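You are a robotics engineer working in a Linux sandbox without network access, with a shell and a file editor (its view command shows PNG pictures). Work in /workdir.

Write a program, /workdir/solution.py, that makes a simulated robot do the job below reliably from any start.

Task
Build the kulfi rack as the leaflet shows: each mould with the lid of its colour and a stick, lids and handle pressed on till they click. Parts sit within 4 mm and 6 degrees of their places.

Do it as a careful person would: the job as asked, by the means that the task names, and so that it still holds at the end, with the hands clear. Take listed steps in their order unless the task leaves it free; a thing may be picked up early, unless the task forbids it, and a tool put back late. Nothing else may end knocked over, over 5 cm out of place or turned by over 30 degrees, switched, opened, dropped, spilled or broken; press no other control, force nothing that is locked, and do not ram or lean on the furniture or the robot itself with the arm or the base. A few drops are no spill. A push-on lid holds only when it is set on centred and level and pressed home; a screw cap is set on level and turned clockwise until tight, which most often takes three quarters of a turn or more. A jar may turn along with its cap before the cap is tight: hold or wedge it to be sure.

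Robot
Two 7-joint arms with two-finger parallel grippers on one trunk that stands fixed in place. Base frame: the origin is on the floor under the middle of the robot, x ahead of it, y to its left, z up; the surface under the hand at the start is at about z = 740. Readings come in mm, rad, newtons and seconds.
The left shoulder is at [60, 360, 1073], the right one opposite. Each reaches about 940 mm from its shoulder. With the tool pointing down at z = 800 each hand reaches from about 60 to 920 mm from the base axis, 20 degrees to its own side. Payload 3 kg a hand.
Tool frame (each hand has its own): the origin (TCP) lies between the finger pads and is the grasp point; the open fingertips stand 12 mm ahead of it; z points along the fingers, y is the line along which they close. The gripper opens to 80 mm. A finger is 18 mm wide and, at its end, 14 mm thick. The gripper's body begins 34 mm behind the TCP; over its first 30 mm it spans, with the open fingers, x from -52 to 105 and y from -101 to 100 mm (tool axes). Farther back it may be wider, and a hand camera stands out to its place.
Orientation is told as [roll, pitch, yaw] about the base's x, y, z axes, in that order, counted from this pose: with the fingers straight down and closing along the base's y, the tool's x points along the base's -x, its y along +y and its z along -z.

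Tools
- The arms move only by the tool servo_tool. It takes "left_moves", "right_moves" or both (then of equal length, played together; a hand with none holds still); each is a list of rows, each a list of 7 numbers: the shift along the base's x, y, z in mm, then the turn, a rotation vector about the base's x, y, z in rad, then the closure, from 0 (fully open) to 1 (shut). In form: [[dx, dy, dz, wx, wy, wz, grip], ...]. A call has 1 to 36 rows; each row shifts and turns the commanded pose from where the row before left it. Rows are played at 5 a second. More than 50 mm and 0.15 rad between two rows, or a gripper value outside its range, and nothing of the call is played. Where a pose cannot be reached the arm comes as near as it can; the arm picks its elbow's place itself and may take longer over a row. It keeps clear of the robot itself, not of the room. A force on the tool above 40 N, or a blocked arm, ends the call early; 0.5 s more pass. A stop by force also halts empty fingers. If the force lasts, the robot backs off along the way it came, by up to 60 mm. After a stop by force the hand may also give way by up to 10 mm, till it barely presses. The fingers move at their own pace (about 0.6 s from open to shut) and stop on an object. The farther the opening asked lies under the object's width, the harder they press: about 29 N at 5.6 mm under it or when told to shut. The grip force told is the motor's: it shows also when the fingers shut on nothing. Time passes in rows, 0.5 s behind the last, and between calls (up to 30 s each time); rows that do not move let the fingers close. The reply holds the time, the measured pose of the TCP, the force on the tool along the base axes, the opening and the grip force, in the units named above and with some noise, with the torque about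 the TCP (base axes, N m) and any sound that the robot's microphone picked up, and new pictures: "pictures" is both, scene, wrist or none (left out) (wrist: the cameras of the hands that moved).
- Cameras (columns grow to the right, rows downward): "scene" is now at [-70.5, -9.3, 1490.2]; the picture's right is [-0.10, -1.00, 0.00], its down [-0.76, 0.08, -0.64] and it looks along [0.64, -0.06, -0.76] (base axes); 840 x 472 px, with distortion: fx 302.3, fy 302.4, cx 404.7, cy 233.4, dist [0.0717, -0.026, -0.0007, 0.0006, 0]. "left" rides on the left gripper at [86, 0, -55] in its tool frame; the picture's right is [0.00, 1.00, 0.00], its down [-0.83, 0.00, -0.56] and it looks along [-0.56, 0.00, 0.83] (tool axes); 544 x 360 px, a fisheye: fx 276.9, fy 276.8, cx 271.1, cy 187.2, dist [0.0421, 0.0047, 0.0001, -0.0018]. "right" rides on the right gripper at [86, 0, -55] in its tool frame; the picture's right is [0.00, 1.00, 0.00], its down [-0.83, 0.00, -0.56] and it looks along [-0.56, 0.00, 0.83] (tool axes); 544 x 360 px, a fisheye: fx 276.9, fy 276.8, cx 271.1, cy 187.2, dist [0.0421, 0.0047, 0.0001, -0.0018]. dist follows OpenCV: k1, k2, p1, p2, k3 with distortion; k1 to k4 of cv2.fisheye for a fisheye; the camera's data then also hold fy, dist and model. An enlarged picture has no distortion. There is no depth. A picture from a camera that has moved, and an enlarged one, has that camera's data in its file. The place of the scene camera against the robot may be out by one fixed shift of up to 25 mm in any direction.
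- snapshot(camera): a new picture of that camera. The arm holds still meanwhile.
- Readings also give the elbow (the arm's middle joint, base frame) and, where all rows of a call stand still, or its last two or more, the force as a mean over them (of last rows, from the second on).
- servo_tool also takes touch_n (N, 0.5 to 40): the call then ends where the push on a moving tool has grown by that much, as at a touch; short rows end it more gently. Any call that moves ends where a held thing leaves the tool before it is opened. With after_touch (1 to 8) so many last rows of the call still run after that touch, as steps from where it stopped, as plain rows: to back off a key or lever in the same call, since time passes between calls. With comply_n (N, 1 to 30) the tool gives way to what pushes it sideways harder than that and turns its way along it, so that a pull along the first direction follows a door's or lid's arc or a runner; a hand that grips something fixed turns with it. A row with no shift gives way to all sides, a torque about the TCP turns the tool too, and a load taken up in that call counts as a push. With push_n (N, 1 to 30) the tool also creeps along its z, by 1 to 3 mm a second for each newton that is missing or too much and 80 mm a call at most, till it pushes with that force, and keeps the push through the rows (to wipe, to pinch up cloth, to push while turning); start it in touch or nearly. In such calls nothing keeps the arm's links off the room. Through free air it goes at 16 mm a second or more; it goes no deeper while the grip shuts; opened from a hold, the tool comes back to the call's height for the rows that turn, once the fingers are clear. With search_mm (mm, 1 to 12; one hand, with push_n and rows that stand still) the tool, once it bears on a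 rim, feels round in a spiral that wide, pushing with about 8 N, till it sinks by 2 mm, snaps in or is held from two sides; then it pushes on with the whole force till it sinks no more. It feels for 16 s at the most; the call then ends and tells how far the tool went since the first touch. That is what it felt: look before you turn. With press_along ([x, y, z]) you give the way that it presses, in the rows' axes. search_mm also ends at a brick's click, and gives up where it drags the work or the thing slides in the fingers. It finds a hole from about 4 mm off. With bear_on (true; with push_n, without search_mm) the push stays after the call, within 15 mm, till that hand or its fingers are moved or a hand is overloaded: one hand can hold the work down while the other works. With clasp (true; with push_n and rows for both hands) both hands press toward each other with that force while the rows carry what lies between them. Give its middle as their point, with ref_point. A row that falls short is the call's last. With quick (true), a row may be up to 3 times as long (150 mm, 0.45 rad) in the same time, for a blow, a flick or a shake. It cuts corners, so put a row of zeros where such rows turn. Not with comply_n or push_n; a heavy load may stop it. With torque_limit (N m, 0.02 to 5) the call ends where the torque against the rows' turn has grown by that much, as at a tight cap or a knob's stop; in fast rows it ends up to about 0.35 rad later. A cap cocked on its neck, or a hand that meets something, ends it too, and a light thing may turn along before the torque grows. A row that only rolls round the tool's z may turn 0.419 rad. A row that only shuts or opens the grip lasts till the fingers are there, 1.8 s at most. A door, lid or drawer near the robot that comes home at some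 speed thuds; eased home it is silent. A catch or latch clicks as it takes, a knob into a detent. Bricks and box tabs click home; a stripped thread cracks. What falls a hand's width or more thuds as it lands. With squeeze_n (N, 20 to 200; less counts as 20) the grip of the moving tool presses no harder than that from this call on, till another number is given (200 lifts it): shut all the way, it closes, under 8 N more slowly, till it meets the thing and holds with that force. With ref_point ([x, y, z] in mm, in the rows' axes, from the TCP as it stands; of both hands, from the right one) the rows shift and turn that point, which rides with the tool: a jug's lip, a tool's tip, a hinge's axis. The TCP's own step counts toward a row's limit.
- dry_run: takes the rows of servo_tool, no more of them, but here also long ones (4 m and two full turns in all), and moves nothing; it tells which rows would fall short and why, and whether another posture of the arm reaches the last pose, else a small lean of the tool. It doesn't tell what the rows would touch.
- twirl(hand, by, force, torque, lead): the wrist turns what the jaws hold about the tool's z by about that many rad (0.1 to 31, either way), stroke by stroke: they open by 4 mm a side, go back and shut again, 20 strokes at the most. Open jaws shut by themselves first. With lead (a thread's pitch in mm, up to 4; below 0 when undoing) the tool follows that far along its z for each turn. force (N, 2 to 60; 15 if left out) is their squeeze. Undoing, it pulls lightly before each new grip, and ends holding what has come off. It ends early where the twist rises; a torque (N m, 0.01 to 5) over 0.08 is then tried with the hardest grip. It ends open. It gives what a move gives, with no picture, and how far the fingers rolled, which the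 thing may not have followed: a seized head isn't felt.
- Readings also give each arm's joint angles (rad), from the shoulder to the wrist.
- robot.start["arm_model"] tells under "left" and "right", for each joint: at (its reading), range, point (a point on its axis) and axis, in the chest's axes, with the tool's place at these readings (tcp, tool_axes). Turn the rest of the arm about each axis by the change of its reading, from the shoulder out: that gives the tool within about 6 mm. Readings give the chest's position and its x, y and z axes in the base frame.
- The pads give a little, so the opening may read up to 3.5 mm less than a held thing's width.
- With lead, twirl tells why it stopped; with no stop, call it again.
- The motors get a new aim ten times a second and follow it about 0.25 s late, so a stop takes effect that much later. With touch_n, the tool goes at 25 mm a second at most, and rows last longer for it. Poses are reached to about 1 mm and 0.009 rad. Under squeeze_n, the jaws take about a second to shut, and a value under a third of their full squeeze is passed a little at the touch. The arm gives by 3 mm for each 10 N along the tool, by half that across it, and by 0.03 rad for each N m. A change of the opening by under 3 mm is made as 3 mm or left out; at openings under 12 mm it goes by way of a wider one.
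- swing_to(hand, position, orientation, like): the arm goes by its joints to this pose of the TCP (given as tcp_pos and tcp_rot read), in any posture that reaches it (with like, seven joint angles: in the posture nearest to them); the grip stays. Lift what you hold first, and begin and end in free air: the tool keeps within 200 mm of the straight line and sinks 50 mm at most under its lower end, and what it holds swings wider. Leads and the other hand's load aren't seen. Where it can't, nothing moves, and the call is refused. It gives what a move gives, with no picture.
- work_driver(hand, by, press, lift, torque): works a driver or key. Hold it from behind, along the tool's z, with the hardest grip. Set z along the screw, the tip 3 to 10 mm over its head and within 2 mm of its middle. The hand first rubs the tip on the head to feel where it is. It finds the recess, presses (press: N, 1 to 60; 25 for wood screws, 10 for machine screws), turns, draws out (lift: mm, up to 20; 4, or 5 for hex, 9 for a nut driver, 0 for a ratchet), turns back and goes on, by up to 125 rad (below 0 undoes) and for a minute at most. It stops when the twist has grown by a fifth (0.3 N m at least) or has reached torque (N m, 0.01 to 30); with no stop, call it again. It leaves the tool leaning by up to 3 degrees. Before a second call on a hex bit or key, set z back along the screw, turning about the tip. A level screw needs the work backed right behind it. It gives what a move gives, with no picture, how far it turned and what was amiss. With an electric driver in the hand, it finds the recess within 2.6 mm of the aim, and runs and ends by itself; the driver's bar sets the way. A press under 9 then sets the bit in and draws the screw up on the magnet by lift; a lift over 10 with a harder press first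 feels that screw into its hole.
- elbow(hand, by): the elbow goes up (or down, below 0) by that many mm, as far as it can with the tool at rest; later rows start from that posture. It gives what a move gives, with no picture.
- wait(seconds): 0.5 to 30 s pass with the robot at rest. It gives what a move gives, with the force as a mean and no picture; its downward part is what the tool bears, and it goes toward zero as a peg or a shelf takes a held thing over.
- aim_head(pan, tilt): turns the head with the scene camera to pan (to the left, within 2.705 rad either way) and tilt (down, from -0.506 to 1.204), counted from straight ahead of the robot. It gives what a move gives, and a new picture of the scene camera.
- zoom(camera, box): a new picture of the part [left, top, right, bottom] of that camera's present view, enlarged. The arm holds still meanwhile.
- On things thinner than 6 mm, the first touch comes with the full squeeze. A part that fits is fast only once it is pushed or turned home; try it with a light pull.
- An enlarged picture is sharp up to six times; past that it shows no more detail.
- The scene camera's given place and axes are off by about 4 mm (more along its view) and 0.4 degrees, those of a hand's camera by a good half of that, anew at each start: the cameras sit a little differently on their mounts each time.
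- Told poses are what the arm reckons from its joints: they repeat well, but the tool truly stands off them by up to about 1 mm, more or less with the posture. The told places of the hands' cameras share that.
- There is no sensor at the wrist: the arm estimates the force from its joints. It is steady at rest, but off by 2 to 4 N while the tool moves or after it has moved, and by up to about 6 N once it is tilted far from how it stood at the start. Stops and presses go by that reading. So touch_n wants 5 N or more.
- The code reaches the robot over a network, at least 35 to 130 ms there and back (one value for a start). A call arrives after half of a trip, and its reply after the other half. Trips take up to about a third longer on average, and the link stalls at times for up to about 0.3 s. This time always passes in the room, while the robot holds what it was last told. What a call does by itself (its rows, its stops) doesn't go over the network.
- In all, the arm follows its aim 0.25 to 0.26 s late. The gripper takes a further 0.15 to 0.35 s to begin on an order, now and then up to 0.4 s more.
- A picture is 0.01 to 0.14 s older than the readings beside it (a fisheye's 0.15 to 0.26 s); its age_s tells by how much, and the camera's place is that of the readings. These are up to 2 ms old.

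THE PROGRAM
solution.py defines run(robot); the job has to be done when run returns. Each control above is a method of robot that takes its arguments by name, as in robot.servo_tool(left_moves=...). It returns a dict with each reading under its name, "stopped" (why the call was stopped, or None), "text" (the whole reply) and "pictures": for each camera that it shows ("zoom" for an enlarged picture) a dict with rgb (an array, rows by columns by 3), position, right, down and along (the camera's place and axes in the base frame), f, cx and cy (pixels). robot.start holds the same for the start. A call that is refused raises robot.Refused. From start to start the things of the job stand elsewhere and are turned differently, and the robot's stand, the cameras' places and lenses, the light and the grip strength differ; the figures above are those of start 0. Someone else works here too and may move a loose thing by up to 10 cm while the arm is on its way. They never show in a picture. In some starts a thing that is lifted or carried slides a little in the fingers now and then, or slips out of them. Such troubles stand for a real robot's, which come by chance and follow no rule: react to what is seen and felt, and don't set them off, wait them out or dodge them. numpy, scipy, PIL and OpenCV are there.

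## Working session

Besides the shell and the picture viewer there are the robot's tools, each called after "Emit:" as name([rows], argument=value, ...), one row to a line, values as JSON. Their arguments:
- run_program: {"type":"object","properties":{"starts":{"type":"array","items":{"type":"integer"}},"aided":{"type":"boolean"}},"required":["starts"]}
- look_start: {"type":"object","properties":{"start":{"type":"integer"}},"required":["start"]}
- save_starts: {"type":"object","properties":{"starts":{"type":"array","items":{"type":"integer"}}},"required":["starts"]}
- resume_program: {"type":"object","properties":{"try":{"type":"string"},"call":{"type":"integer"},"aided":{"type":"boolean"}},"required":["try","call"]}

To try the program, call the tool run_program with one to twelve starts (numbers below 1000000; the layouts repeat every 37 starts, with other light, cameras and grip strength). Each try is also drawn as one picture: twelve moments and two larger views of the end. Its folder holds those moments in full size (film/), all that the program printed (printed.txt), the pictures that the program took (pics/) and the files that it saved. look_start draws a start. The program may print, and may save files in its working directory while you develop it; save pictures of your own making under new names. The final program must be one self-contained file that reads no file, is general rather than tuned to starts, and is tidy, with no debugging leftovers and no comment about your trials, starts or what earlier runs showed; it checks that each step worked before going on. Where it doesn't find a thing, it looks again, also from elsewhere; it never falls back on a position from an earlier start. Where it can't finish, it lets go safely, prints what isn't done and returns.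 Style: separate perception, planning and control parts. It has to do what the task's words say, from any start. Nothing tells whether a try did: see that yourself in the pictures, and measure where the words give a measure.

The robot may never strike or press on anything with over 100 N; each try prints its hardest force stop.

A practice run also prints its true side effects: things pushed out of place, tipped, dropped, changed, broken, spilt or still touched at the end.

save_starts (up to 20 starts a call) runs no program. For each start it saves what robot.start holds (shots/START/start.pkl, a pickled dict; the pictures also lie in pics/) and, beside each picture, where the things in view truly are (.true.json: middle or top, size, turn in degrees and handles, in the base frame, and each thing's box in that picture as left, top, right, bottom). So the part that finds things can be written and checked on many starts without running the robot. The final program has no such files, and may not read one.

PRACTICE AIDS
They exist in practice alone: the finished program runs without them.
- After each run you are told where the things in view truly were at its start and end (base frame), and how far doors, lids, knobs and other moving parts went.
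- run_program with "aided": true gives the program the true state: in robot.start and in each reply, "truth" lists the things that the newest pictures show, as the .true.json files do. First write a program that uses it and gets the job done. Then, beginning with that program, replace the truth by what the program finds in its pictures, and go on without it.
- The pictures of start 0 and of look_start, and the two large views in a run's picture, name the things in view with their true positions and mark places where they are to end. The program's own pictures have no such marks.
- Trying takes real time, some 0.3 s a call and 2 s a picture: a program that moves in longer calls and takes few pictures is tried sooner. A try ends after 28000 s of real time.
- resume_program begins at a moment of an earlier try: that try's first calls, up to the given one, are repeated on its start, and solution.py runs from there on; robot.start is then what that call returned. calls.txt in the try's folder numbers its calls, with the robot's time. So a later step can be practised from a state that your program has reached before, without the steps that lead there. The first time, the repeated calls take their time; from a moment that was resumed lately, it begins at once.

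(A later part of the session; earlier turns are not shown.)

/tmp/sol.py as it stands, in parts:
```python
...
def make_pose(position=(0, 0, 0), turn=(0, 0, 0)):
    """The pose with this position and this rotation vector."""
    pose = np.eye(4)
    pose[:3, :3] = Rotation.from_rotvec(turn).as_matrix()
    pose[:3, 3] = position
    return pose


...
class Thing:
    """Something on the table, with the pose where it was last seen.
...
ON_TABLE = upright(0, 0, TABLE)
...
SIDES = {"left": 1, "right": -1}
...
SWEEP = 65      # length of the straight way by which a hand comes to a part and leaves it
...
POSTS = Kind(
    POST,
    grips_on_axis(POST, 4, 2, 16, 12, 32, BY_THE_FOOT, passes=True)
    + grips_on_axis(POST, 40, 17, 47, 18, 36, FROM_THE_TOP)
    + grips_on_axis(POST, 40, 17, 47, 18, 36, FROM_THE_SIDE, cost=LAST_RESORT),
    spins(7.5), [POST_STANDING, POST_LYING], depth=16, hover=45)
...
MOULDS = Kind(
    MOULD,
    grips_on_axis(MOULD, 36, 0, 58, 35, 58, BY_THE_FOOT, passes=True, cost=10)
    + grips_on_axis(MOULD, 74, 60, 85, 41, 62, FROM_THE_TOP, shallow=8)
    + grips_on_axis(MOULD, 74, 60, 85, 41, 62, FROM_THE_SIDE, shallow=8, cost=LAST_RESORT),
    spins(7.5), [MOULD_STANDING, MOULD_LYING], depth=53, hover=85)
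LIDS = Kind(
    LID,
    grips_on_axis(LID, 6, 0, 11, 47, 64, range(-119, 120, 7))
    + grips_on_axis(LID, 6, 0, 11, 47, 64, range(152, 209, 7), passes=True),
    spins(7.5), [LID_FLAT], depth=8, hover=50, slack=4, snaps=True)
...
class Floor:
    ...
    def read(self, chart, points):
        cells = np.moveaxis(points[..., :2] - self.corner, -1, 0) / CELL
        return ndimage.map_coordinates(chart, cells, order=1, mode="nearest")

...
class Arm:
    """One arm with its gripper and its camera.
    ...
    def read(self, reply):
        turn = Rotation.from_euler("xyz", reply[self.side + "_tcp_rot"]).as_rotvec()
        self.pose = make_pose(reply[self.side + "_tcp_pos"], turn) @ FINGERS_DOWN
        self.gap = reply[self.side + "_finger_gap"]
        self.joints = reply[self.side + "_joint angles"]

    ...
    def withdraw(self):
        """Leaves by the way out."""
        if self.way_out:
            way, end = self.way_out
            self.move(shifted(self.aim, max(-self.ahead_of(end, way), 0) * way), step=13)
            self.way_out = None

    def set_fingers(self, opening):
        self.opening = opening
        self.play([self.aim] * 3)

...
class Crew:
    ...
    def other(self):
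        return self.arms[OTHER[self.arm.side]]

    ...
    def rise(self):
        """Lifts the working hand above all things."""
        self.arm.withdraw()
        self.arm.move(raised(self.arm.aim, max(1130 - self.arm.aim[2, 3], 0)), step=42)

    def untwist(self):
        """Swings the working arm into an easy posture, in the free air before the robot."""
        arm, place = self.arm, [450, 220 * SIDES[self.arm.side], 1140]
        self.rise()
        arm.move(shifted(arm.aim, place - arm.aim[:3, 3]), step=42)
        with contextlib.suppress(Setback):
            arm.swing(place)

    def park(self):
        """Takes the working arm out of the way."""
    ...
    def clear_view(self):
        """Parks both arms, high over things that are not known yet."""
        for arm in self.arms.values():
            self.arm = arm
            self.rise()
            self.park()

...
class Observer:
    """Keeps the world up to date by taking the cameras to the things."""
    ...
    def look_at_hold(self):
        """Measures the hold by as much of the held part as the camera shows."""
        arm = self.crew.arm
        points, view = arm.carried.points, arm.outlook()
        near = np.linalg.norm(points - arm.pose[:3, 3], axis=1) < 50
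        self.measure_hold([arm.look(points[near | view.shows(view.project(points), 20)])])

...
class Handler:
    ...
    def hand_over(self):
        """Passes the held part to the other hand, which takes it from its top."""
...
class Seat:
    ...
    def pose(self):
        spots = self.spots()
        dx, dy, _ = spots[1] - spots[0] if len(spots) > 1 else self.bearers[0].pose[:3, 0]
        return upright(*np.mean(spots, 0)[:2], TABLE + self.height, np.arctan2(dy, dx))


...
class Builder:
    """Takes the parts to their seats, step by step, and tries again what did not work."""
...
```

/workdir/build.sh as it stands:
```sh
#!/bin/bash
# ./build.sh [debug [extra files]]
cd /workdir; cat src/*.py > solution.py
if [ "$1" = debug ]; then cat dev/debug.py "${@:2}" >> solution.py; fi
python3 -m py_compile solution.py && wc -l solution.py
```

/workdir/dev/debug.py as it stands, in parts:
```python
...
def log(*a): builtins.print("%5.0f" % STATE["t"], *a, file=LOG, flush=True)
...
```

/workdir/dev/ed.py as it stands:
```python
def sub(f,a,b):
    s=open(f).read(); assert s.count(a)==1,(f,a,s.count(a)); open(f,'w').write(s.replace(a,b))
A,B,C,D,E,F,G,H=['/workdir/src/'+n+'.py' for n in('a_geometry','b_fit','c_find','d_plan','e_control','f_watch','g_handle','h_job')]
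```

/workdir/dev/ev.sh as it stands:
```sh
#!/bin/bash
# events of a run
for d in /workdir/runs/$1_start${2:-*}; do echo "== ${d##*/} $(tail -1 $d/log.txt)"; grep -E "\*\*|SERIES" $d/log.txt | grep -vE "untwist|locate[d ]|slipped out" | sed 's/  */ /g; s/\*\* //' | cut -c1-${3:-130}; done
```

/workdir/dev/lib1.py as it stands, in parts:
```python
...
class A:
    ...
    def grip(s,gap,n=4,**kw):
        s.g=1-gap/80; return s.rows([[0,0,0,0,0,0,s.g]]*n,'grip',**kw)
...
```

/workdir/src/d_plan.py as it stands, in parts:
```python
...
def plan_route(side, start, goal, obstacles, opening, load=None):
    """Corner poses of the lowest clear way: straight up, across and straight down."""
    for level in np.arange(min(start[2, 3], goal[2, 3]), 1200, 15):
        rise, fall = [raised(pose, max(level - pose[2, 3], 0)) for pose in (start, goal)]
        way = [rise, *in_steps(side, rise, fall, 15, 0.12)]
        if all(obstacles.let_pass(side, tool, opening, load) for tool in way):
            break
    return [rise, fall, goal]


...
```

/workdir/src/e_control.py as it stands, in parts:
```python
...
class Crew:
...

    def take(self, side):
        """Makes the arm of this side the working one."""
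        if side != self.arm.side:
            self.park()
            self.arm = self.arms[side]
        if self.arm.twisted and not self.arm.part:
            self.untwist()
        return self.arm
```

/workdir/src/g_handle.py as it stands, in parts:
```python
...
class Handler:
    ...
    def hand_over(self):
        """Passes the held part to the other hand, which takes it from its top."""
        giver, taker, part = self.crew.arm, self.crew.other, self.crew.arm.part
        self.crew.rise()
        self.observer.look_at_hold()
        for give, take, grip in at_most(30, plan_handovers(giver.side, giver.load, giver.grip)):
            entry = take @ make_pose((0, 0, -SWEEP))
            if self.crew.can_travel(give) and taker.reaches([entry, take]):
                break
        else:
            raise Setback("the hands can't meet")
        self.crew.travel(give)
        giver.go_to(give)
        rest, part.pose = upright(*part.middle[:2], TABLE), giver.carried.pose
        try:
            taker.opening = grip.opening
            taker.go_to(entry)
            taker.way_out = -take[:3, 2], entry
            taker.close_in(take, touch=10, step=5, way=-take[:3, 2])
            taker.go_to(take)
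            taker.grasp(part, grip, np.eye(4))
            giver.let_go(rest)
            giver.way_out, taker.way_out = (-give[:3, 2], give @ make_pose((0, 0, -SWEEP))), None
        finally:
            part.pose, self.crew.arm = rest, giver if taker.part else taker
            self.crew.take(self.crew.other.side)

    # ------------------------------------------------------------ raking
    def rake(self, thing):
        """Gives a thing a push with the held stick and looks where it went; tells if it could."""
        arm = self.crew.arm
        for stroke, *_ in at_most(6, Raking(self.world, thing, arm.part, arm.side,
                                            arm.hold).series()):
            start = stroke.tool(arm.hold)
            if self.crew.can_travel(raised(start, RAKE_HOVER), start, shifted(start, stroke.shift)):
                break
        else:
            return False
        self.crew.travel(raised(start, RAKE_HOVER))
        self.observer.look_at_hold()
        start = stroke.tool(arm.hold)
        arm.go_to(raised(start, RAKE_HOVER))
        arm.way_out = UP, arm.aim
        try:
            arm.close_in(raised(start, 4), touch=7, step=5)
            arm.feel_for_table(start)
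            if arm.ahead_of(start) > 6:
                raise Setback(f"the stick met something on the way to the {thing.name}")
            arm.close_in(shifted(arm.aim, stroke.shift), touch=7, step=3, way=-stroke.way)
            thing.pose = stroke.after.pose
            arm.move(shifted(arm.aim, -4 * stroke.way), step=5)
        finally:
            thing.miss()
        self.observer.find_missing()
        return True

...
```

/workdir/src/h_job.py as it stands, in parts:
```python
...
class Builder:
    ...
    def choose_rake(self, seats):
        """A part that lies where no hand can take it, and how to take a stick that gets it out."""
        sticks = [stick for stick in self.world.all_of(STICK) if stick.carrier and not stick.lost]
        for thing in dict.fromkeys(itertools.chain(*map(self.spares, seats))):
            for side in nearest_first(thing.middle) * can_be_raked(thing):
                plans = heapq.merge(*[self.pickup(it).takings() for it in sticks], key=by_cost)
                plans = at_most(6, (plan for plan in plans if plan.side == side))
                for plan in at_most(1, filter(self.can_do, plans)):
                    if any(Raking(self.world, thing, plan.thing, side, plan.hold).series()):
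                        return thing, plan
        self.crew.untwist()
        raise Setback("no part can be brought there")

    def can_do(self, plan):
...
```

```bash
cd /workdir; grep -A5 "STEP HANDOVER" runs/035_start3/log.txt | cut -c1-330 | head -24; dev/ev.sh 035 8 150 | tail -20; grep -h "^ *[0-9]* STEP.*post" runs/035_start{3,130,19,8}/log.txt | cut -c1-90
```

```text
  833 ** STEP HANDOVER
  837    #387 l 14  [ 370.8 -277.1 1130.2] [  -0.2    8.  -132.4] F [-0.5 -0.3 -0.5] gap 10.9
  837  fit340 measure_hold post q0.80 d [ 0.3 -0.4  0.4] lean 89.5 dyaw -1.8 ERR [ 0.2 -0.5  1. ] tilt 90
  837  fit341 measure_hold post q0.80 d [ 0.3 -0.4  0.5] lean 89.5 dyaw -46.8 ERR [ 0.2 -0.5  1. ] tilt 90
  837    #390 dry_run right hand would fall short: row 2, 3, 4, 5, 6, 7 (row 2: the arm would meet the other arm; short by 77.0 mm and 0.105 rad; another posture of the arm reaches the last pose)
  837    #392 dry_run right hand would fall short: row 2, 3, 4, 5, 6, 7 (row 2: the arm would meet the other arm; short by 78.0 mm and 0.105 rad; another posture of the arm reaches the last pose)
--
  871 ** STEP HANDOVER
  874    #464 l 14  [ 371.  -277.3 1129.7] [   0.    15.  -132.3] F [ 0.8  0.1 -2.2] gap 10.9
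  874  fit346 measure_hold post q0.80 d [ 0.4 -0.5  0.3] lean 89.5 dyaw -3.2 ERR [-0.3 -0.3  1. ] tilt 90
  874  fit347 measure_hold post q0.81 d [ 0.4 -0.5  0.4] lean 89.5 dyaw -57.8 ERR [-0.3 -0.3  1. ] tilt 90
  874    #466 dry_run left hand would fall short: row 3, 4, 5, 6, 7, 8, 9, 10 (row 3: the arm is stretched; short by 7.0 mm and 0.122 rad; another posture of the arm reaches the last pose)
  874    #467 dry_run left hand would fall short: row 3, 4, 5, 6, 7, 8, 9, 10 (row 3: the arm is stretched; short by 10.0 mm and 0.175 rad; another posture of the arm reaches the last pose)
--
  920 ** STEP HANDOVER
  923    #520 r 14  [ 372.4 -276.3 1129.4] [ 0.1  6.  48.2] F [-0.1  1.5  0.3] gap 10.6
  923  fit352 measure_hold post q0.62 d [-0.3 -0.3 -1.2] lean 91.7 dyaw -180.0 ERR [-0.   0.6  0.5] tilt 94
  923  fit353 measure_hold post q0.68 d [ 0.6  0.6 -0.7] lean 91.9 dyaw 179.0 ERR [0.8 1.5 1. ] tilt 94
  930    #524 r 24  [ 467.6   -0.7 1155.8] [-28.  -46.3  87.2] F [ 0.2  0.7 -1.6] gap 10.6
  931    #525 r 2  [ 467.6   -0.8 1155.7] [-28.  -46.2  87.2] F [ 0.1  0.5 -1.5] gap 10.6
--
 2472 ** STEP HANDOVER
 2475    #1257 r 14  [ 791.2  -45.  1014. ] [  0.1   7.7 -75. ] F [ 0.2  1.9 -0.6] gap 10.9 right hand out of reach, approached as far as the arm can: row 8 (row 8: the arm is stretched; short by 10.0 mm and 0.0 rad)
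 2475  fit1153 measure_hold post q0.79 d [0.6 0.9 1.1] lean 89.2 dyaw 97.8 ERR [ 1.1 -0.4  0.2] tilt 90
 314 LANDED post True [112.9 63.7 10.9] lean 99 dir 48 TRUE [113. 65.3 10.4] 100
 336 STEP HANDOVER
 435 SERIES [c30 at [683.9 -40. 763.2] way [ 6.4 -7.7 0. ] len 30 lean 0 -> [708.9 -69.9 762.8]]
 435 STEP RAKE post [689.6 -46.9 762.8] r+0:0
 452 SERIES [c30 at [683.9 -40. 763.2] way [ 6.4 -7.7 0. ] len 30 lean 0 -> [708.9 -69.9 762.8]]
 498 LANDED post True [-42. 122.7 9.1] lean 90 dir 178 TRUE [-41.5 123.6 8.4] 90
 505 SERIES [c38 at [ 793.5 -109.7 750.2] way [-7. -7.1 0. ] len 75 lean 15 -> [ 717.1 -187.5 749.6]] [c52 at [ 737. -175.8 750.2] way [-9. 4.5 0. ] l
 551 LANDED post True [ 33.4 118.2 8.3] lean 90 dir 172 TRUE [ 33.7 119.2 8.7] 90
 551 SERIES [c52 at [ 734.3 -177.6 749. ] way [-8.5 5.3 0. ] len 35 lean 0 -> [ 698.9 -181.1 748.6]] [c27 at [ 699.1 -215.1 748.9] way [-0.1 10. 0. ] 
 609 LANDED post True [48.3 90.1 8.1] lean 90 dir 32 TRUE [48.7 91. 8.8] 90
 655 STEP HANDOVER
 705 right post: the right arm falls short of its goal
 726 right post: the post is not where it was
 1198 LANDED post False [48.1 86.3 59.1] lean 11 dir 96 TRUE [-122.1 0.7 43.8] 0
 1624 LANDED post False [48.1 86.3 59.1] lean 11 dir 96 TRUE [-122.1 0.7 43.8] 0
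 1632 right post: no part can be brought there
 1632 SKIP ['right post']
 1632 SKIP ['deck']
 1632 SKIP ['orange mould', 'green mould', 'pink mould', 'purple mould']
 1636 The rack is built.
  156 STEP left post r-21:10 [ 471.3 -239.3  782.2]
  210 STEP left post r-28:16 [ 454.4 -307.   782. ]
  814 STEP left post l+98:9 [ 392.8 -255.5  748.5]
  858 STEP left post l+105:10 [ 391.1 -255.2  748.4]
  904 STEP left post r-84:10 [ 391.5 -255.5  748.5]
 2457 STEP right post r+98:21 [786.3 -14.3 748.3]
  137 STEP left post l-21:11 [ 480.3 -199.8  782.2]
  180 STEP left post l-21:11 [ 479.9 -199.3  781.9]
  243 STEP left post r-28:12 [ 534.7 -154.6  782.1]
  302 STEP left post l-21:11 [ 532.8 -154.1  781.9]
 2956 STEP right post l+98:16 [ 691.6 -131.3  747.9]
 3002 STEP right post l-98:17 [ 692.  -129.8  747.9]
 3050 STEP right post l+105:16 [ 693.5 -129.6  748. ]
 3474 STEP right post r-84:11 [ 658.3 -157.2  748.6]
  137 STEP left post l-21:11 [ 479.6 -200.6  782.4]
  190 STEP left post r-28:12 [ 480.3 -200.3  781.9]
  244 STEP left post r-28:11 [ 480.4 -200.3  781.9]
  333 STEP right post r-28:8 [ 534.6 -154.1  782.5]
  455 STEP right post r-98:10 [509.3 -36.3 748.7]
  176 STEP left post r-21:11 [ 527.2 -266.1  782.4]
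  248 STEP left post r-28:11 [ 473.4 -317.3  782.3]
  320 STEP left post r+105:18 [ 619.9 -208.9  751.4]
  642 STEP right post r+98:15 [ 682.6 -179.1  748.4]
  719 STEP right post l-21:11 [ 683.  -179.5  774. ]
```

```bash
cd /workdir; awk '$1>=655 && $1<=730' runs/035_start8/log.txt | cut -c1-260 | head -50; echo; awk '$1>=874 && $1<=875' runs/035_start3/log.txt | cut -c1-220 | sed -n '4,40p' | cut -c10-220 | awk '{$1=""; print}' | sort | uniq -c | sort -rn | head -8;  awk '$1>=2976 && $1<=2979' runs/035_start130/log.txt | cut -c1-220 | head -9
```

```text
  655    #289 r 7  [ 688.  -150.   803.7] [ 0.   7.9 80. ] F [ 0.3 -0.3  0.4] gap 10.9
  655 ** STEP HANDOVER
  658    #290 r 14  [ 687.5 -150.3 1130.1] [ 0.   7.9 80. ] F [ 0.9 -0.3 -2.6] gap 10.9
  658  fit206 measure_hold post q0.78 d [ 0.  -0.4  0.6] lean 89.5 dyaw 179.1 ERR [-0.6 -0.   0.8] tilt 90
  658  fit207 measure_hold post q0.78 d [ 0.  -0.5  0.7] lean 89.4 dyaw -146.9 ERR [-0.6 -0.1  0.9] tilt 90
  668    #294 r 36  [ 525.2  -41.9 1147.2] [  37.5   53.1 -148.4] F [-1.5 -2.  -5.2] gap 10.9
  672    #295 r 21  [ 464.7   -0.5 1154.1] [ 72.3  63.3 -76.2] F [-1.3 -1.4 -4.5] gap 10.9
  673    #296 r 2  [ 464.8   -0.8 1155. ] [ 72.3  63.3 -76.2] F [-1.4 -1.  -4.9] gap 10.9
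  681    #297 l 36  [ 478.    50.4 1241.5] [-28.5  -1.3 -16.2] F [-0.9  0.4 -0.4] gap 35.9
  682    #298 l 1  [ 478.    50.6 1241.6] [-28.5  -1.3 -16.2] F [-1.   0.5 -0.3] gap 35.9
  685    #299 l 14 {'touch_n': 10} [ 470.6   19.4 1183.7] [-28.5  -1.2 -16.2] F [-1.9  2.5 -0.4] gap 35.9
  686    #300 l 2  [ 471.    19.6 1184.6] [-29.   -1.4 -16.7] F [-2.4  2.2 -1.5] gap 35.9
  688    #301 l 2  [ 470.    19.8 1184.5] [-29.   -1.4 -16.7] F [-2.5  1.7 -1.6] gap 35.9
  689    #302 l 3  [ 470.5   20.3 1184. ] [-28.9  -1.3 -16.7] F [-3.1  4.  -1.6] gap 17.9
  691    #303 r 3  [ 465.1   -0.4 1155.1] [ 72.3  63.4 -76.3] F [-2.7 -1.4 -4.7] gap 31.7
  693    #304 r 9  [ 408.2  -32.7 1163.7] [ 72.3  63.4 -76.3] F [-2.7 -2.2 -6.2] gap 31.7
  693 ** untwist right [  41.9  -31.8    2.   151.2 -145.9   25.   -54. ]
  694    #305 r 2  [ 408.2  -32.6 1163.7] [ 72.3  63.4 -76.3] F [-2.7 -2.2 -6.1] gap 31.7
  700    #306 r 36  [ 415.6  -79.8 1157.3] [  74.8   65.4 -170.4] F [-13.7   4.7  -1.4] gap 31.7 right hand out of reach, approached as far as the arm can: row 27 (row 27: the arm would meet the other arm; short by 2.0 mm and 0.052 rad)
  701    #307 r 36  [ 415.7  -79.9 1157.3] [  75.    65.4 -170.1] F [-13.6   4.6  -1.5] gap 31.7 right hand out of reach, approached as far as the arm can: row 1 (row 1: the arm would meet the other arm; short by 4.0 mm and 0.122 rad)
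  702    #308 r 5  [ 415.7  -79.9 1157.3] [  75.    65.4 -170.1] F [-13.6   4.6  -1.6] gap 31.7
  704    #309 r 36  [ 415.7  -79.9 1157.3] [  75.    65.4 -170.1] F [-13.6   4.5  -1.7] gap 31.7 right hand out of reach, approached as far as the arm can: row 4 (row 4: the arm would meet the other arm; short by 5.0 mm and 0.035 rad)
  705    #310 r 1  [ 415.7  -79.9 1157.3] [  75.1   65.4 -170.1] F [-13.7   4.5  -1.7] gap 31.7
  705 ** right post: the right arm falls short of its goal
  705    #311 dry_run right hand would fall short: row 2, 3, 4, 5, 6, 7, 8, 9, 10, 11, 12, 13, 14, 15, 16, 17, 18, 19, 20 (row 2: the arm would meet the other arm; short by 41.0 mm and 0.314 rad; another posture of the arm reaches the last pose)
  705    #312 dry_run right hand would fall short: row 2, 3, 4, 5, 6, 7, 8, 9, 10, 11, 12, 13, 14, 15, 16, 17, 18, 19, 20 (row 2: the arm would meet the other arm; short by 41.0 mm and 0.297 rad; another posture of the arm reaches the last pose)
  705    #313 dry_run right hand would fall short: row 2, 3, 4, 5, 6, 7, 8, 9, 10, 11, 12, 13, 14, 15, 16, 17, 18, 19, 20 (row 2: the arm would meet the other arm; short by 41.0 mm and 0.279 rad; another posture of the arm reaches the last pose)
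  705    #314 dry_run right hand would fall short: row 2, 3, 4, 5, 6, 7, 8, 9, 10, 11, 12, 13, 14, 15, 16 (row 2: the arm would meet the other arm; short by 69.0 mm and 0.244 rad; another posture of the arm reaches the last pose)
  705    #315 dry_run right hand would fall short: row 2, 3, 4, 5, 6, 7, 8, 9, 10, 11, 12, 13, 14, 15, 16, 17, 18, 19, 20, 21 (row 2: the arm would meet the other arm; short by 38.0 mm and 0.314 rad; another posture of the arm reaches the last pose)
  705    #316 dry_run right hand would fall short: row 2, 3, 4, 5, 6, 7, 8, 9, 10, 11, 12, 13, 14, 15, 16 (row 2: the arm would meet the other arm; short by 69.0 mm and 0.209 rad; another posture of the arm reaches the last pose)
  705    #317 dry_run right hand would fall short: row 2, 3, 4, 5, 6, 7, 8, 9, 10, 11, 12, 13, 14, 15, 16, 17, 18, 19, 20, 21 (row 2: the arm would meet the other arm; short by 38.0 mm and 0.314 rad; another posture of the arm reaches the last pose)
  705    #318 dry_run right hand would fall short: row 2, 3, 4, 5, 6, 7, 8, 9, 10, 11, 12, 13, 14, 15, 16 (row 2: the arm would meet the other arm; short by 69.0 mm and 0.209 rad; another posture of the arm reaches the last pose)
  705    #319 dry_run right hand would fall short: row 2, 3, 4, 5, 6, 7, 8, 9, 10, 11 (row 2: the arm would meet the other arm; short by 50.0 mm and 0.314 rad; another posture of the arm reaches the last pose)
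  705 ** untwist right [ 30.1   8.5  35.3 115.3 -62.6 122.4 -69.3]
  710    #320 r 2  [ 415.7  -79.9 1157.3] [  75.1   65.4 -170.1] F [-13.5   4.4  -1.7] gap 31.7
  712    #321 r 7  [ 453.8 -224.5 1139.7] [  72.6   63.6 -174. ] F [-1.1  1.2 -2.2] gap 31.7
  715    #322 swing_to
  719    #323 r 17  [ 360.2 -460.3 1399.8] [-0.1  0.2  0.2] F [ 0.2 -1.5 -3.6] gap 31.7
  719 STEP right post l-21:11 [ 683.  -179.5  774. ]
  726    #325 l 29  [ 682.4 -179.7  828.4] [ -0.1 -20.7 -22. ] F [-1.9  0.5  1.9] gap 49.9 heard: thud, thud
  726  fit208 sight post q0.16 d [  9.4 -11.8  -0. ] lean 0.0 dyaw 0.0 ERR [ -40.  -198.3  -10. ] tilt 0
  726 ** right post: the post is not where it was
  726    #327 dry_run left hand would fall short: row 6, 7, 8, 9, 10, 11 (row 6: the arm is stretched; short by 2.0 mm and 0.157 rad; another posture of the arm reaches the last pose)
  726    #328 dry_run left hand would fall short: row 7, 8, 9, 10, 11, 12 (row 7: the arm is stretched; short by 3.0 mm and 0.332 rad; another posture of the arm reaches the last pose)
  726    #329 dry_run left hand would fall short: row 6, 7, 8, 9, 10, 11 (row 6: the arm is stretched; short by 2.0 mm and 0.105 rad; another posture of the arm reaches the last pose)
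  726    #330 dry_run left hand would fall short: row 6, 7, 8, 9, 10, 11, 12 (row 6: the arm is stretched; short by 2.0 mm and 0.105 rad; another posture of the arm reaches the last pose)
  726    #331 dry_run left hand would fall short: row 6, 7, 8, 9, 10, 11 (row 6: the arm is stretched; short by 2.0 mm and 0.157 rad; another posture of the arm reaches the last pose)
  726    #332 dry_run left hand would fall short: row 7, 8, 9, 10, 11, 12 (row 7: the arm is stretched; short by 3.0 mm and 0.332 rad; another posture of the arm reaches the last pose)
  726    #333 dry_run left hand would fall short: row 6, 7, 8, 9, 10, 11 (row 6: the arm is stretched; short by 2.0 mm and 0.105 rad; another posture of the arm reaches the last pose)
  726    #334 dry_run left hand would fall short: row 6, 7, 8, 9, 10, 11, 12 (row 6: the arm is stretched; short by 2.0 mm and 0.105 rad; another posture of the arm reaches the last pose)

     15  dry_run left hand would fall short: row 3, 4, 5, 6, 7, 8, 9, 10 (row 3: the arm is stretched; short by 7.0 mm and 0.122 rad; another posture of the arm reaches the last pose)
     13  dry_run left hand would fall short: row 3, 4, 5, 6, 7, 8, 9, 10 (row 3: the arm is stretched; short by 10.0 mm and 0.175 rad; another posture of the arm reaches the last pose)
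      1  post: the hands can't meet
      1  dry_run right hand would fall short: row 1, 2, 3, 4, 5, 6, 7, 8, 9, 10 (row 1: the arm would meet the other arm; short by 5.0 mm and 0.035 rad; no clear posture reaches the last pose from here; it does with
      1  dry_run left hand would fall short: row 3, 4, 5, 6, 7, 8, 9, 10, 11, 12 (row 3: the arm is stretched; short by 3.0 mm and 0.052 rad; another posture of the arm reaches the last pose)
 2976    #1387 l 7  [ 661.7 -130.4  801.8] [  -0.1   10.1 -179.7] F [ 1.3 -1.   0.6] gap 10.8
 2976 ** STEP HANDOVER
 2979    #1388 l 14  [ 661.9 -129.7 1129.8] [  -0.1   10.2 -179.7] F [ 1.1 -1.1 -0.4] gap 10.8
 2979  fit1345 measure_hold post q0.65 d [ 0.9 -0.3  0.9] lean 87.5 dyaw -0.7 ERR [-0.4  0.2  0.7] tilt 90
 2979  fit1346 measure_hold post q0.80 d [ 1.1 -0.3  1.4] lean 89.5 dyaw -22.8 ERR [-0.2  0.2  1.2] tilt 90
 2979    #1391 dry_run right hand would fall short: row 5, 6, 7 (row 5: the arm would meet the other arm; short by 65.0 mm and 0.087 rad; no clear posture reaches the last pose from here)
 2979    #1393 dry_run right hand would fall short: row 8, 9, 10, 11, 12 (row 8: the arm would meet the other arm; short by 44.0 mm and 0.332 rad; no clear posture reaches the last pose from here)
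 2979    #1395 dry_run right hand would fall short: row 5, 6, 7 (row 5: the arm would meet the other arm; short by 73.0 mm and 0.105 rad; no clear posture reaches the last pose from here)
 2979    #1397 dry_run right hand would fall short: row 6, 7, 8 (row 6: the arm would meet the other arm; short by 52.0 mm and 0.227 rad; no clear posture reaches the last pose from here)
```

```bash
cd /workdir; awk '$1>=1374 && $1<=1440' runs/035_start130/log.txt | grep -v dry_run | cut -c1-230 | head -24; echo ----; awk '$1>=1372 && $1<=1580' runs/035_start3/log.txt | grep -v dry_run | grep -E "\*\*|left the|slip|heard|TOUCH" | cut -c1-230 | head; echo ----; awk '$1>=1861 && $1<=1890' runs/035_start3/log.txt | grep -v dry_run | cut -c1-230 | head -8; echo; dev/ev.sh 035 3 150 | tail -22
```

```text
 1374    #615 r 29  [684.3 -50.3 975.4] [-0.1  0.1 79.8] F [-0.8  0.4  0.6] gap 4.6
 1374  fit399 sight base q0.66 d [-0.1  0.2  0.1] lean 0.5 dyaw -0.0 ERR [-0.1 -1.3  0.3] tilt 0
 1374 SERIES [c53 at [744.1 -71.1 749.9] way [  0.2 -10.    0. ] len 35 lean 0 -> [723.8 -97.5 749.6]]
 1378    #618 r 31  [693.9 -52.  975.3] [ 0.2  0.2 66.7] F [-1.2  1.  -0.2] gap 0.0 heard: thud stopped in row 9 (right hand): the held thing left the tool
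 1378 ** right post: the stick slipped out of the fingers
 1378 ** locate stick [692.9 -52.2 920.4]
 1381    #619 wait
 1384    #621 r 6  [686.1 -91.7 975.1] [ 0.   0.1 80.2] F [-0.8  1.8  0.8] gap 79.8
 1384  fit400 guess stick q0.00 d [0. 0. 0.] lean 2.0 dyaw 0.0 ERR [25.  22.9  0.5] tilt 0
 1384  fit401 find stick q0.42 d [11.3 -1.9  0. ] lean 90.0 dyaw 174.1 ERR [242.2  95.9 -13.5] tilt 90
 1384  fit402 find stick q0.51 d [-10.6   8.4   0. ] lean 90.0 dyaw -3.9 ERR [174.8  64.2 -13.5] tilt 90
 1384  fit403 find stick q0.45 d [-2.8  8.7  0. ] lean 90.0 dyaw -8.5 ERR [210.7  92.5 -13.5] tilt 90
 1384  fit404 find stick q0.46 d [-8.6 10.7  0. ] lean 90.0 dyaw 1.0 ERR [159.3  52.5 -13.5] tilt 90
 1384  fit405 find stick q0.47 d [-10.2  10.7  -0. ] lean 90.0 dyaw 179.1 ERR [133.2  35.  -13.5] tilt 90
 1384  fit406 find stick q0.45 d [ 1.9 -1.   0. ] lean 90.0 dyaw 178.6 ERR [-82.1 -50.2 -13.5] tilt 90
 1384  fit407 find stick q0.65 d [10.9 -1.5 -0. ] lean 60.0 dyaw 7.9 ERR [-41.7  75.3  16.9] tilt 90
 1384  fit408 find stick q0.68 d [ 5.6 -6.7 -0. ] lean 60.0 dyaw 5.9 ERR [-43.5  73.6  16.9] tilt 90
 1384  fit409 find stick q0.51 d [-10.2   8.8   0. ] lean 60.0 dyaw -11.5 ERR [-76.8  78.6  17. ] tilt 90
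 1384  fit410 find stick q0.66 d [ 5.6 -5.9 -0. ] lean 60.0 dyaw -5.7 ERR [  2.1 116.4  16.9] tilt 90
 1384  fit411 find stick q0.66 d [ 9.8 -7.3 -0. ] lean 60.0 dyaw -12.3 ERR [-21.8  94.   16.9] tilt 90
 1384  fit412 find stick q0.63 d [ 9.8 -4.4 -0. ] lean 60.0 dyaw -5.6 ERR [-11.3 103.9  16.9] tilt 90
 1384  fit413 find stick q0.44 d [ 9.4  1.1 -0. ] lean 35.0 dyaw -7.7 ERR [ 12.8 109.5  36.6] tilt 90
 1384  fit414 find stick q0.43 d [-8.6 10.7 -0. ] lean 35.0 dyaw -18.8 ERR [190.8  70.   36.6] tilt 90
 1384  fit415 find stick q0.50 d [12.8 -0.8  0. ] lean 35.0 dyaw -16.8 ERR [ 30.2 125.   36.6] tilt 90
----
 1372 ** located post True [774.6  15.1 748.7] lean 90
 1372 ** LANDED post True [-164.6   38.4    7.7] lean 90 dir 13 TRUE [-167.1   36.9    8. ] 90
 1372 ** locate stick [651.2 -62.4 996.3]
 1579 ** located stick True [661.8 -52.  756.4] lean 90
 1579 ** LANDED stick True [-41.4  -6.6  16.1] lean 90 dir 161 TRUE [-40.9  -7.3  15.6] 90
----
 1861    #978 l 16  [725.5 -20.5 975.1] [-0.2  0.2 19.8] F [-0.3  0.5  0.1] gap 79.9
 1861  fit927 confirm post q0.69 d [0. 0. 0.] lean 90.0 dyaw 0.1 ERR [-0.1 -1.1 -0. ] tilt 90
 1861  fit928 confirm post q0.69 d [-0.   0.   0.1] lean 90.2 dyaw -4.5 ERR [-0.1 -1.   0. ] tilt 90
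 1861 ** located post True [762.9  -7.1 748.6] lean 90
 1861 ** LANDED post True [-139.3   43.9    7.9] lean 90 dir 45 TRUE [-140.2   43.2    8.4] 90
 1861 ** locate stick [678.9  10.4 995.5]
 1864    #980 wait
 1870    #982 l 24  [672.   49.3 974.2] [ -0.2   0.1 -79.8] F [-1.4 -0.2  0.5] gap 79.9

 2709 orange mould: the orange mould is not in
 2742 DROPPED orange mould [705.5 120. 830.7] gap 0.0
 2757 LANDED orange mould True [-231.8 -36. 18.1] lean 85 dir 122 TRUE [-231.7 -35.7 17.7] 85
 2777 DROPPED green mould [776.8 143.8 874.9] gap 0.0
 2855 LANDED green mould False [-277.2 -41.9 42.4] lean 0 dir 154 TRUE [-245.5 -108.9 17.8] 85
 2939 LANDED green mould False [-277.2 -41.9 42.4] lean 0 dir 154 TRUE [-245.5 -108.9 17.8] 85
 2985 LANDED pink mould True [-284.1 95.2 17.9] lean 85 dir 112 TRUE [-283.7 94.7 17.2] 85
 3001 LANDED orange mould True [-156.8 -8.1 18.3] lean 85 dir 95 TRUE [-156.3 -7.8 17.8] 85
 3044 LANDED stick True [-119. 49.4 11.6] lean 82 dir 101 TRUE [-118.5 48.7 10.7] 98
 3094 DROPPED purple mould [645.1 72.2 934.9] gap 0.0
 3107 LANDED purple mould True [-114.6 -114.6 25.6] lean 84 dir 5 TRUE [-114.6 -114.4 26.1] 84
 3107 SERIES [c37 at [698. 62.1 755.2] way [ 8.2 -5.7 0. ] len 75 lean 0 -> [794.7 -4.6 758.6]] [c29 at [784.6 -19.1 758.6] way [5.7 8.2 0. ] len 15 l
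 3107 STEP RAKE orange mould [732.9 38. 758.6] l-14:5
 3126 SERIES [c37 at [698. 62.1 755.2] way [ 8.2 -5.7 0. ] len 75 lean 0 -> [794.7 -4.6 758.6]] [c29 at [784.6 -19.1 758.6] way [5.7 8.2 0. ] len 15 l
 3172 LANDED orange mould True [-160.7 70.4 18.8] lean 85 dir 94 TRUE [-161.1 70.9 17.6] 85
 3172 SERIES [c30 at [786.2 -22.3 759.2] way [5.8 8.1 0. ] len 20 lean 15 -> [808.1 8.2 759.2]]
 3222 LANDED orange mould True [-182.8 68.8 18.6] lean 85 dir 100 TRUE [-182.6 68.8 17.5] 85
 3257 STEP HANDOVER
 3292 CRASH Traceback (most recent call last):
 out = old(self, *a, **k)
 out = old(self, *a, **k)
 out = old(self, *a, **k)
```

```bash
cd /workdir/dev; cat > /tmp/e3.py <<'EOF'
from ed import *
sub(D,'''    for level in np.arange(min(start[2, 3], goal[2, 3]), 1200, 15):
''','''    for level in [*np.arange(min(start[2, 3], goal[2, 3]), 1200, 15), 1200]:
''')
sub(G,'''        self.crew.rise()
        self.observer.look_at_hold()
        for give''','''        self.crew.untwist()
        self.observer.look_at_hold()
        for give''')
sub(G,'''            giver.way_out, taker.way_out = (-give[:3, 2], give @ make_pose((0, 0, -SWEEP))), None
        finally:
            part.pose, self.crew.arm = rest, giver if taker.part else taker
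            self.crew.take(self.crew.other.side)
''','''            giver.way_out = -give[:3, 2], give @ make_pose((0, 0, -SWEEP))
            giver.withdraw()
        finally:
            part.pose = rest
            self.crew.separate()
''')
sub(E,'''    def take(self, side):
''','''    def separate(self):
        """Parks both arms after they have met; the one that holds a part goes on working."""
        try:
            for arm in (self.other, self.arm):
                self.arm = arm
                self.park()
        finally:
            self.arm = max(self.arms.values(), key=lambda arm: arm.part is not None)

    def take(self, side):
''')
sub(G,"touch=7, step=3, way=-stroke.way)","touch=7, step=1, way=-stroke.way)")
EOF
PYTHONPATH=. python3 /tmp/e3.py; cat x_flip.py | head -40; cat > x_meet.py <<'EOF'


# ---- practice only: the hand-over's motions, with empty hands
def _meet(robot):
    b = Builder(robot); STATE.update(world=b.world, builder=b); crew = b.crew
    crew.clear_view()
    Arm.check_grip = lambda self, stopped: None
    Observer.look_at_hold = lambda self: None
    def grasp(self, thing, grip, spin):
        self.set_fingers(grip.width); self.part, self.grip = thing, grip
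        self.hold = np.linalg.inv(self.pose) @ thing.pose
    Arm.grasp = grasp
    jobs = [(side, kind, g) for kind in (POSTS, MOULDS, LIDS) for g in kind.grips if g.passes for side in SIDES]
    k = int(robot.start["left_tcp_pos"][0] * 10) 
    share = SHARES[round(robot.start["left_tcp_pos"][0])] if False else int(os.path.basename(os.getcwd()).split("start")[-1]) % 4 if "start" in os.getcwd() else 0
    for side, kind, g in jobs[share::4] if share % 2 == 0 else jobs[share::4]:
        for a in crew.arms.values(): a.part = None
        arm = crew.take(side); t = Thing("x", kind.shape, ON_TABLE)
        arm.part, arm.grip, arm.hold, arm.opening = t, g, np.linalg.inv(g.pose), g.width
        name = "%s %d %d" % (side, g.width, round(np.degrees(np.arctan2(g.pose[2, 0], -g.pose[2, 2]))))
        n = STATE["n"]
        try: b.handler.hand_over(); log("** MEET", name, "ok", STATE["n"] - n, crew.arm.side)
        except Setback as why: log("** MEET", name, "FAILED", why)
_run = _meet
EOF
cd ..; ls runs/035_start19 | head; grep -n "getcwd\|cwd" dev/*.py | head -3
```

```text
# ---- practice only: turns lids over on purpose, to test the hand-over
FLIP = make_pose((0, 0, 11), (np.pi, 0, 0)); FLIPPED = set()
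_transfer = Builder.transfer
def transfer(self, seat, plan):
    if seat.kind is not LIDS or plan.thing in FLIPPED or len(FLIPPED) >= 3: return _transfer(self, seat, plan)
    lid = plan.thing; FLIPPED.add(lid); log("** FLIP", lid.name)
    self.handler.pick(plan)
    arm = self.crew.arm; arm.hold = arm.hold @ FLIP
    self.observer.look_at_hold = lambda: None
    try: self.handler.hand_over()
    finally: del self.observer.look_at_hold
    arm = self.crew.arm; arm.hold = arm.first_hold = arm.hold @ FLIP
    over = upright(*lid.pose[:2, 3], 0) @ LID_OVERTURNED.rest
    for pose in [over, *free_places(self.world, lid, LID_OVERTURNED.rest, lid.pose, self.crew.obstacles())]:
        try: return self.handler.put_down(pose)
        except Setback as why: log("**", why)
Builder.transfer = transfer
calls.txt
film
film.png
fits.pkl
joints.pkl
log.txt
pics
printed.txt
solution.py
worlds.pkl
dev/x_meet.py:15:    share = SHARES[round(robot.start["left_tcp_pos"][0])] if False else int(os.path.basename(os.getcwd()).split("start")[-1]) % 4 if "start" in os.getcwd() else 0
```

```bash
cd /workdir; python3 - <<'EOF'
s=open('dev/x_meet.py').read()
i=s.index('    k = int('); j=s.index('        for a in crew.arms')
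s=s[:i]+'''    for i, (side, kind, g) in enumerate(jobs):
        try: os.mkdir("/tmp/meet_%d" % i)
        except FileExistsError: continue
'''+s[j:]
open('dev/x_meet.py','w').write(s)
EOF
rm -rf /tmp/meet_*; ./build.sh debug dev/x_meet.py
```

```text
2904 solution.py
```

Emit:
run_program(starts=[0,3], aided=true)

```text
start 0: the program ran to its end; ended at 1351 s after 499 calls; force stops 0; side effects: none; picture: runs/036_start0/film.png
truly, at the start (base frame, mm): kulfi rack base middle [643.0, -99.0, 753.0], turned -135.0 degrees; rack post middle [553.0, -315.0, 782.0], turned -142.0 degrees; rack post middle [497.0, -360.0, 782.0], turned -142.0 degrees; holed deck middle [517.0, 25.0, 762.0], turned -135.0 degrees; orange kulfi mould middle [815.0, 12.0, 782.0], turned 180.0 degrees; bamboo stick middle [592.0, -336.0, 810.0], turned -142.0 degrees; green kulfi mould middle [726.0, 112.0, 782.0], turned -127.0 degrees; bamboo stick middle [564.0, -358.0, 810.0], turned -142.0 degrees; pink kulfi mould middle [823.0, 127.0, 782.0], turned -154.0 degrees; bamboo stick middle [536.0, -380.0, 810.0], turned -142.0 degrees; purple kulfi mould middle [753.0, 233.0, 782.0], turned 120.0 degrees; bamboo stick middle [507.0, -403.0, 810.0], turned -142.0 degrees; orange mould lid middle [361.0, -203.0, 749.0], turned -171.0 degrees; green mould lid middle [385.0, -112.0, 749.0], turned -136.0 degrees; pink mould lid middle [447.0, -296.0, 749.0], turned 147.0 degrees; purple mould lid middle [484.0, -215.0, 749.0], turned -67.0 degrees
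truly, at the end (base frame, mm): kulfi rack base middle [643.0, -99.0, 753.0], turned -135.0 degrees; rack post middle [553.0, -315.0, 782.0], turned -142.0 degrees; rack post middle [497.0, -360.0, 782.0], turned -142.0 degrees; holed deck middle [517.0, 25.0, 762.0], turned -135.0 degrees; orange kulfi mould middle [815.0, 12.0, 782.0], turned 180.0 degrees; bamboo stick middle [592.0, -336.0, 810.0], turned -142.0 degrees; green kulfi mould middle [726.0, 112.0, 782.0], turned -127.0 degrees; bamboo stick middle [564.0, -358.0, 810.0], turned -142.0 degrees; pink kulfi mould middle [823.0, 127.0, 782.0], turned -154.0 degrees; bamboo stick middle [536.0, -380.0, 810.0], turned -142.0 degrees; purple kulfi mould middle [753.0, 233.0, 782.0], turned 120.0 degrees; bamboo stick middle [507.0, -403.0, 810.0], turned -142.0 degrees; orange mould lid middle [361.0, -203.0, 749.0], turned -171.0 degrees; green mould lid middle [385.0, -112.0, 749.0], turned -136.0 degrees; pink mould lid middle [447.0, -296.0, 749.0], turned 147.0 degrees; purple mould lid middle [484.0, -215.0, 749.0], turned -67.0 degrees
 1283 ** untwist right [106.9 -73.7 -79.5 154.9 -27.5  -3.  -75.4]
 1294 ** MEET right 47 -159 ok 22 left
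 1294 ** STEP HANDOVER
 1294 ** untwist right [ -3.7 -32.2  -8.1  99.4  -4.8 112.5 -12.5]
 1340 ** untwist right [108.6 -71.  -85.8 154.6 -48.3 -12.  -56.5]
 1351 ** MEET right 47 -152 ok 23 left

start 3: the program ran to its end; ended at 1346 s after 496 calls; force stops 0; side effects: none; picture: runs/036_start3/film.png
truly, at the start (base frame, mm): kulfi rack base middle [640.0, -87.0, 753.0], turned -129.0 degrees; rack post middle [471.0, -239.0, 782.0], turned -104.0 degrees; rack post middle [454.0, -309.0, 782.0], turned -104.0 degrees; holed deck middle [535.0, 9.0, 762.0], turned -135.0 degrees; orange kulfi mould middle [705.0, 120.0, 782.0], turned -86.0 degrees; bamboo stick middle [514.0, -231.0, 810.0], turned -104.0 degrees; green kulfi mould middle [783.0, 153.0, 782.0], turned -23.0 degrees; bamboo stick middle [506.0, -266.0, 810.0], turned -104.0 degrees; pink kulfi mould middle [813.0, 69.0, 782.0], turned 132.0 degrees; bamboo stick middle [497.0, -301.0, 810.0], turned -104.0 degrees; purple kulfi mould middle [675.0, 187.0, 782.0], turned 128.0 degrees; bamboo stick middle [488.0, -336.0, 810.0], turned -104.0 degrees; orange mould lid middle [302.0, -194.0, 749.0], turned -6.0 degrees; green mould lid middle [382.0, -221.0, 749.0], turned -45.0 degrees; pink mould lid middle [548.0, -390.0, 749.0], turned 71.0 degrees; purple mould lid middle [402.0, -132.0, 749.0], turned 16.0 degrees
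truly, at the end (base frame, mm): kulfi rack base middle [640.0, -87.0, 753.0], turned -129.0 degrees; rack post middle [471.0, -239.0, 782.0], turned -104.0 degrees; rack post middle [454.0, -309.0, 782.0], turned -104.0 degrees; holed deck middle [535.0, 9.0, 762.0], turned -135.0 degrees; orange kulfi mould middle [705.0, 120.0, 782.0], turned -86.0 degrees; bamboo stick middle [514.0, -231.0, 810.0], turned -104.0 degrees; green kulfi mould middle [783.0, 153.0, 782.0], turned -23.0 degrees; bamboo stick middle [506.0, -266.0, 810.0], turned -104.0 degrees; pink kulfi mould middle [813.0, 69.0, 782.0], turned 132.0 degrees; bamboo stick middle [497.0, -301.0, 810.0], turned -104.0 degrees; purple kulfi mould middle [675.0, 187.0, 782.0], turned 128.0 degrees; bamboo stick middle [488.0, -336.0, 810.0], turned -104.0 degrees; orange mould lid middle [302.0, -194.0, 749.0], turned -6.0 degrees; green mould lid middle [382.0, -221.0, 749.0], turned -45.0 degrees; pink mould lid middle [548.0, -390.0, 749.0], turned 71.0 degrees; purple mould lid middle [402.0, -132.0, 749.0], turned 16.0 degrees
 1280 ** untwist left [106.9 -73.7 -79.2 155.  -25.7  -3.  -77.4]
 1290 ** MEET left 47 -159 ok 22 right
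 1290 ** STEP HANDOVER
 1290 ** untwist left [ -3.  -32.3  -8.6  99.4  -4.9 112.5 -12.1]
 1335 ** untwist left [109.  -70.4 -86.2 154.1 -50.4 -12.7 -54.3]
 1346 ** MEET left 47 -152 ok 22 right
```

```bash
cd /workdir; grep -h "MEET\|CRASH" runs/036*/log.txt | cut -c9-100 | sort -u -k2,4 | paste - - - | column -t | cut -c1-200; grep -h "servo\|#" runs/036*/log.txt | grep -v dry_run | grep -E "meet the|stopped|out of reach" | cut -c1-250 | head
```

```text
bash: column: command not found
```

```bash
cd /workdir; grep -h "MEET\|CRASH" runs/036*/log.txt | sed 's/.*MEET //' | sort -k2,3 | paste - - - - | cut -c1-200; grep -h "#" runs/036*/log.txt | grep -v dry_run | grep -E "meet the|stopped|out of reach" | cut -c1-250 | head; grep -h "#" runs/036*/log.txt | grep -o "F \[[^]]*\]" | tr -d 'F[]' | awk '{f=sqrt($1*$1+$2*$2+$3*$3); if(f>m)m=f} END{print "max force", m}'
```

```text
left 12 -105 ok 21 right	right 12 -105 ok 22 left	left 12 -112 ok 21 right	right 12 -112 ok 21 left
left 12 -84 ok 20 right	right 12 -84 ok 20 left	left 12 -91 ok 20 right	right 12 -91 ok 20 left
left 12 -98 ok 20 right	right 12 -98 ok 20 left	left 12 105 ok 22 right	right 12 105 ok 22 left
left 12 98 ok 25 right	right 12 98 ok 25 left	left 35 -105 ok 21 right	right 35 -105 ok 21 left
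left 35 -112 ok 21 right	right 35 -112 ok 23 left	left 35 -84 ok 20 right	right 35 -84 ok 20 left
left 35 -91 ok 20 right	right 35 -91 ok 20 left	left 35 -98 ok 20 right	right 35 -98 ok 20 left
left 35 105 ok 24 right	right 35 105 ok 24 left	left 35 98 ok 27 right	right 35 98 ok 27 left
left 47 -152 ok 22 right	right 47 -152 ok 23 left	left 47 -159 ok 22 right	right 47 -159 ok 22 left
left 47 -166 ok 20 right	right 47 -166 ok 20 left	left 47 -173 ok 20 right	right 47 -173 ok 19 left
left 47 152 ok 22 right	right 47 152 ok 22 left	left 47 159 ok 19 right	right 47 159 ok 19 left
left 47 166 ok 21 right	right 47 166 ok 22 left	left 47 173 ok 21 right	right 47 173 ok 20 left
left 47 180 ok 21 right	right 47 180 ok 21 left		
max force 4.23438
```

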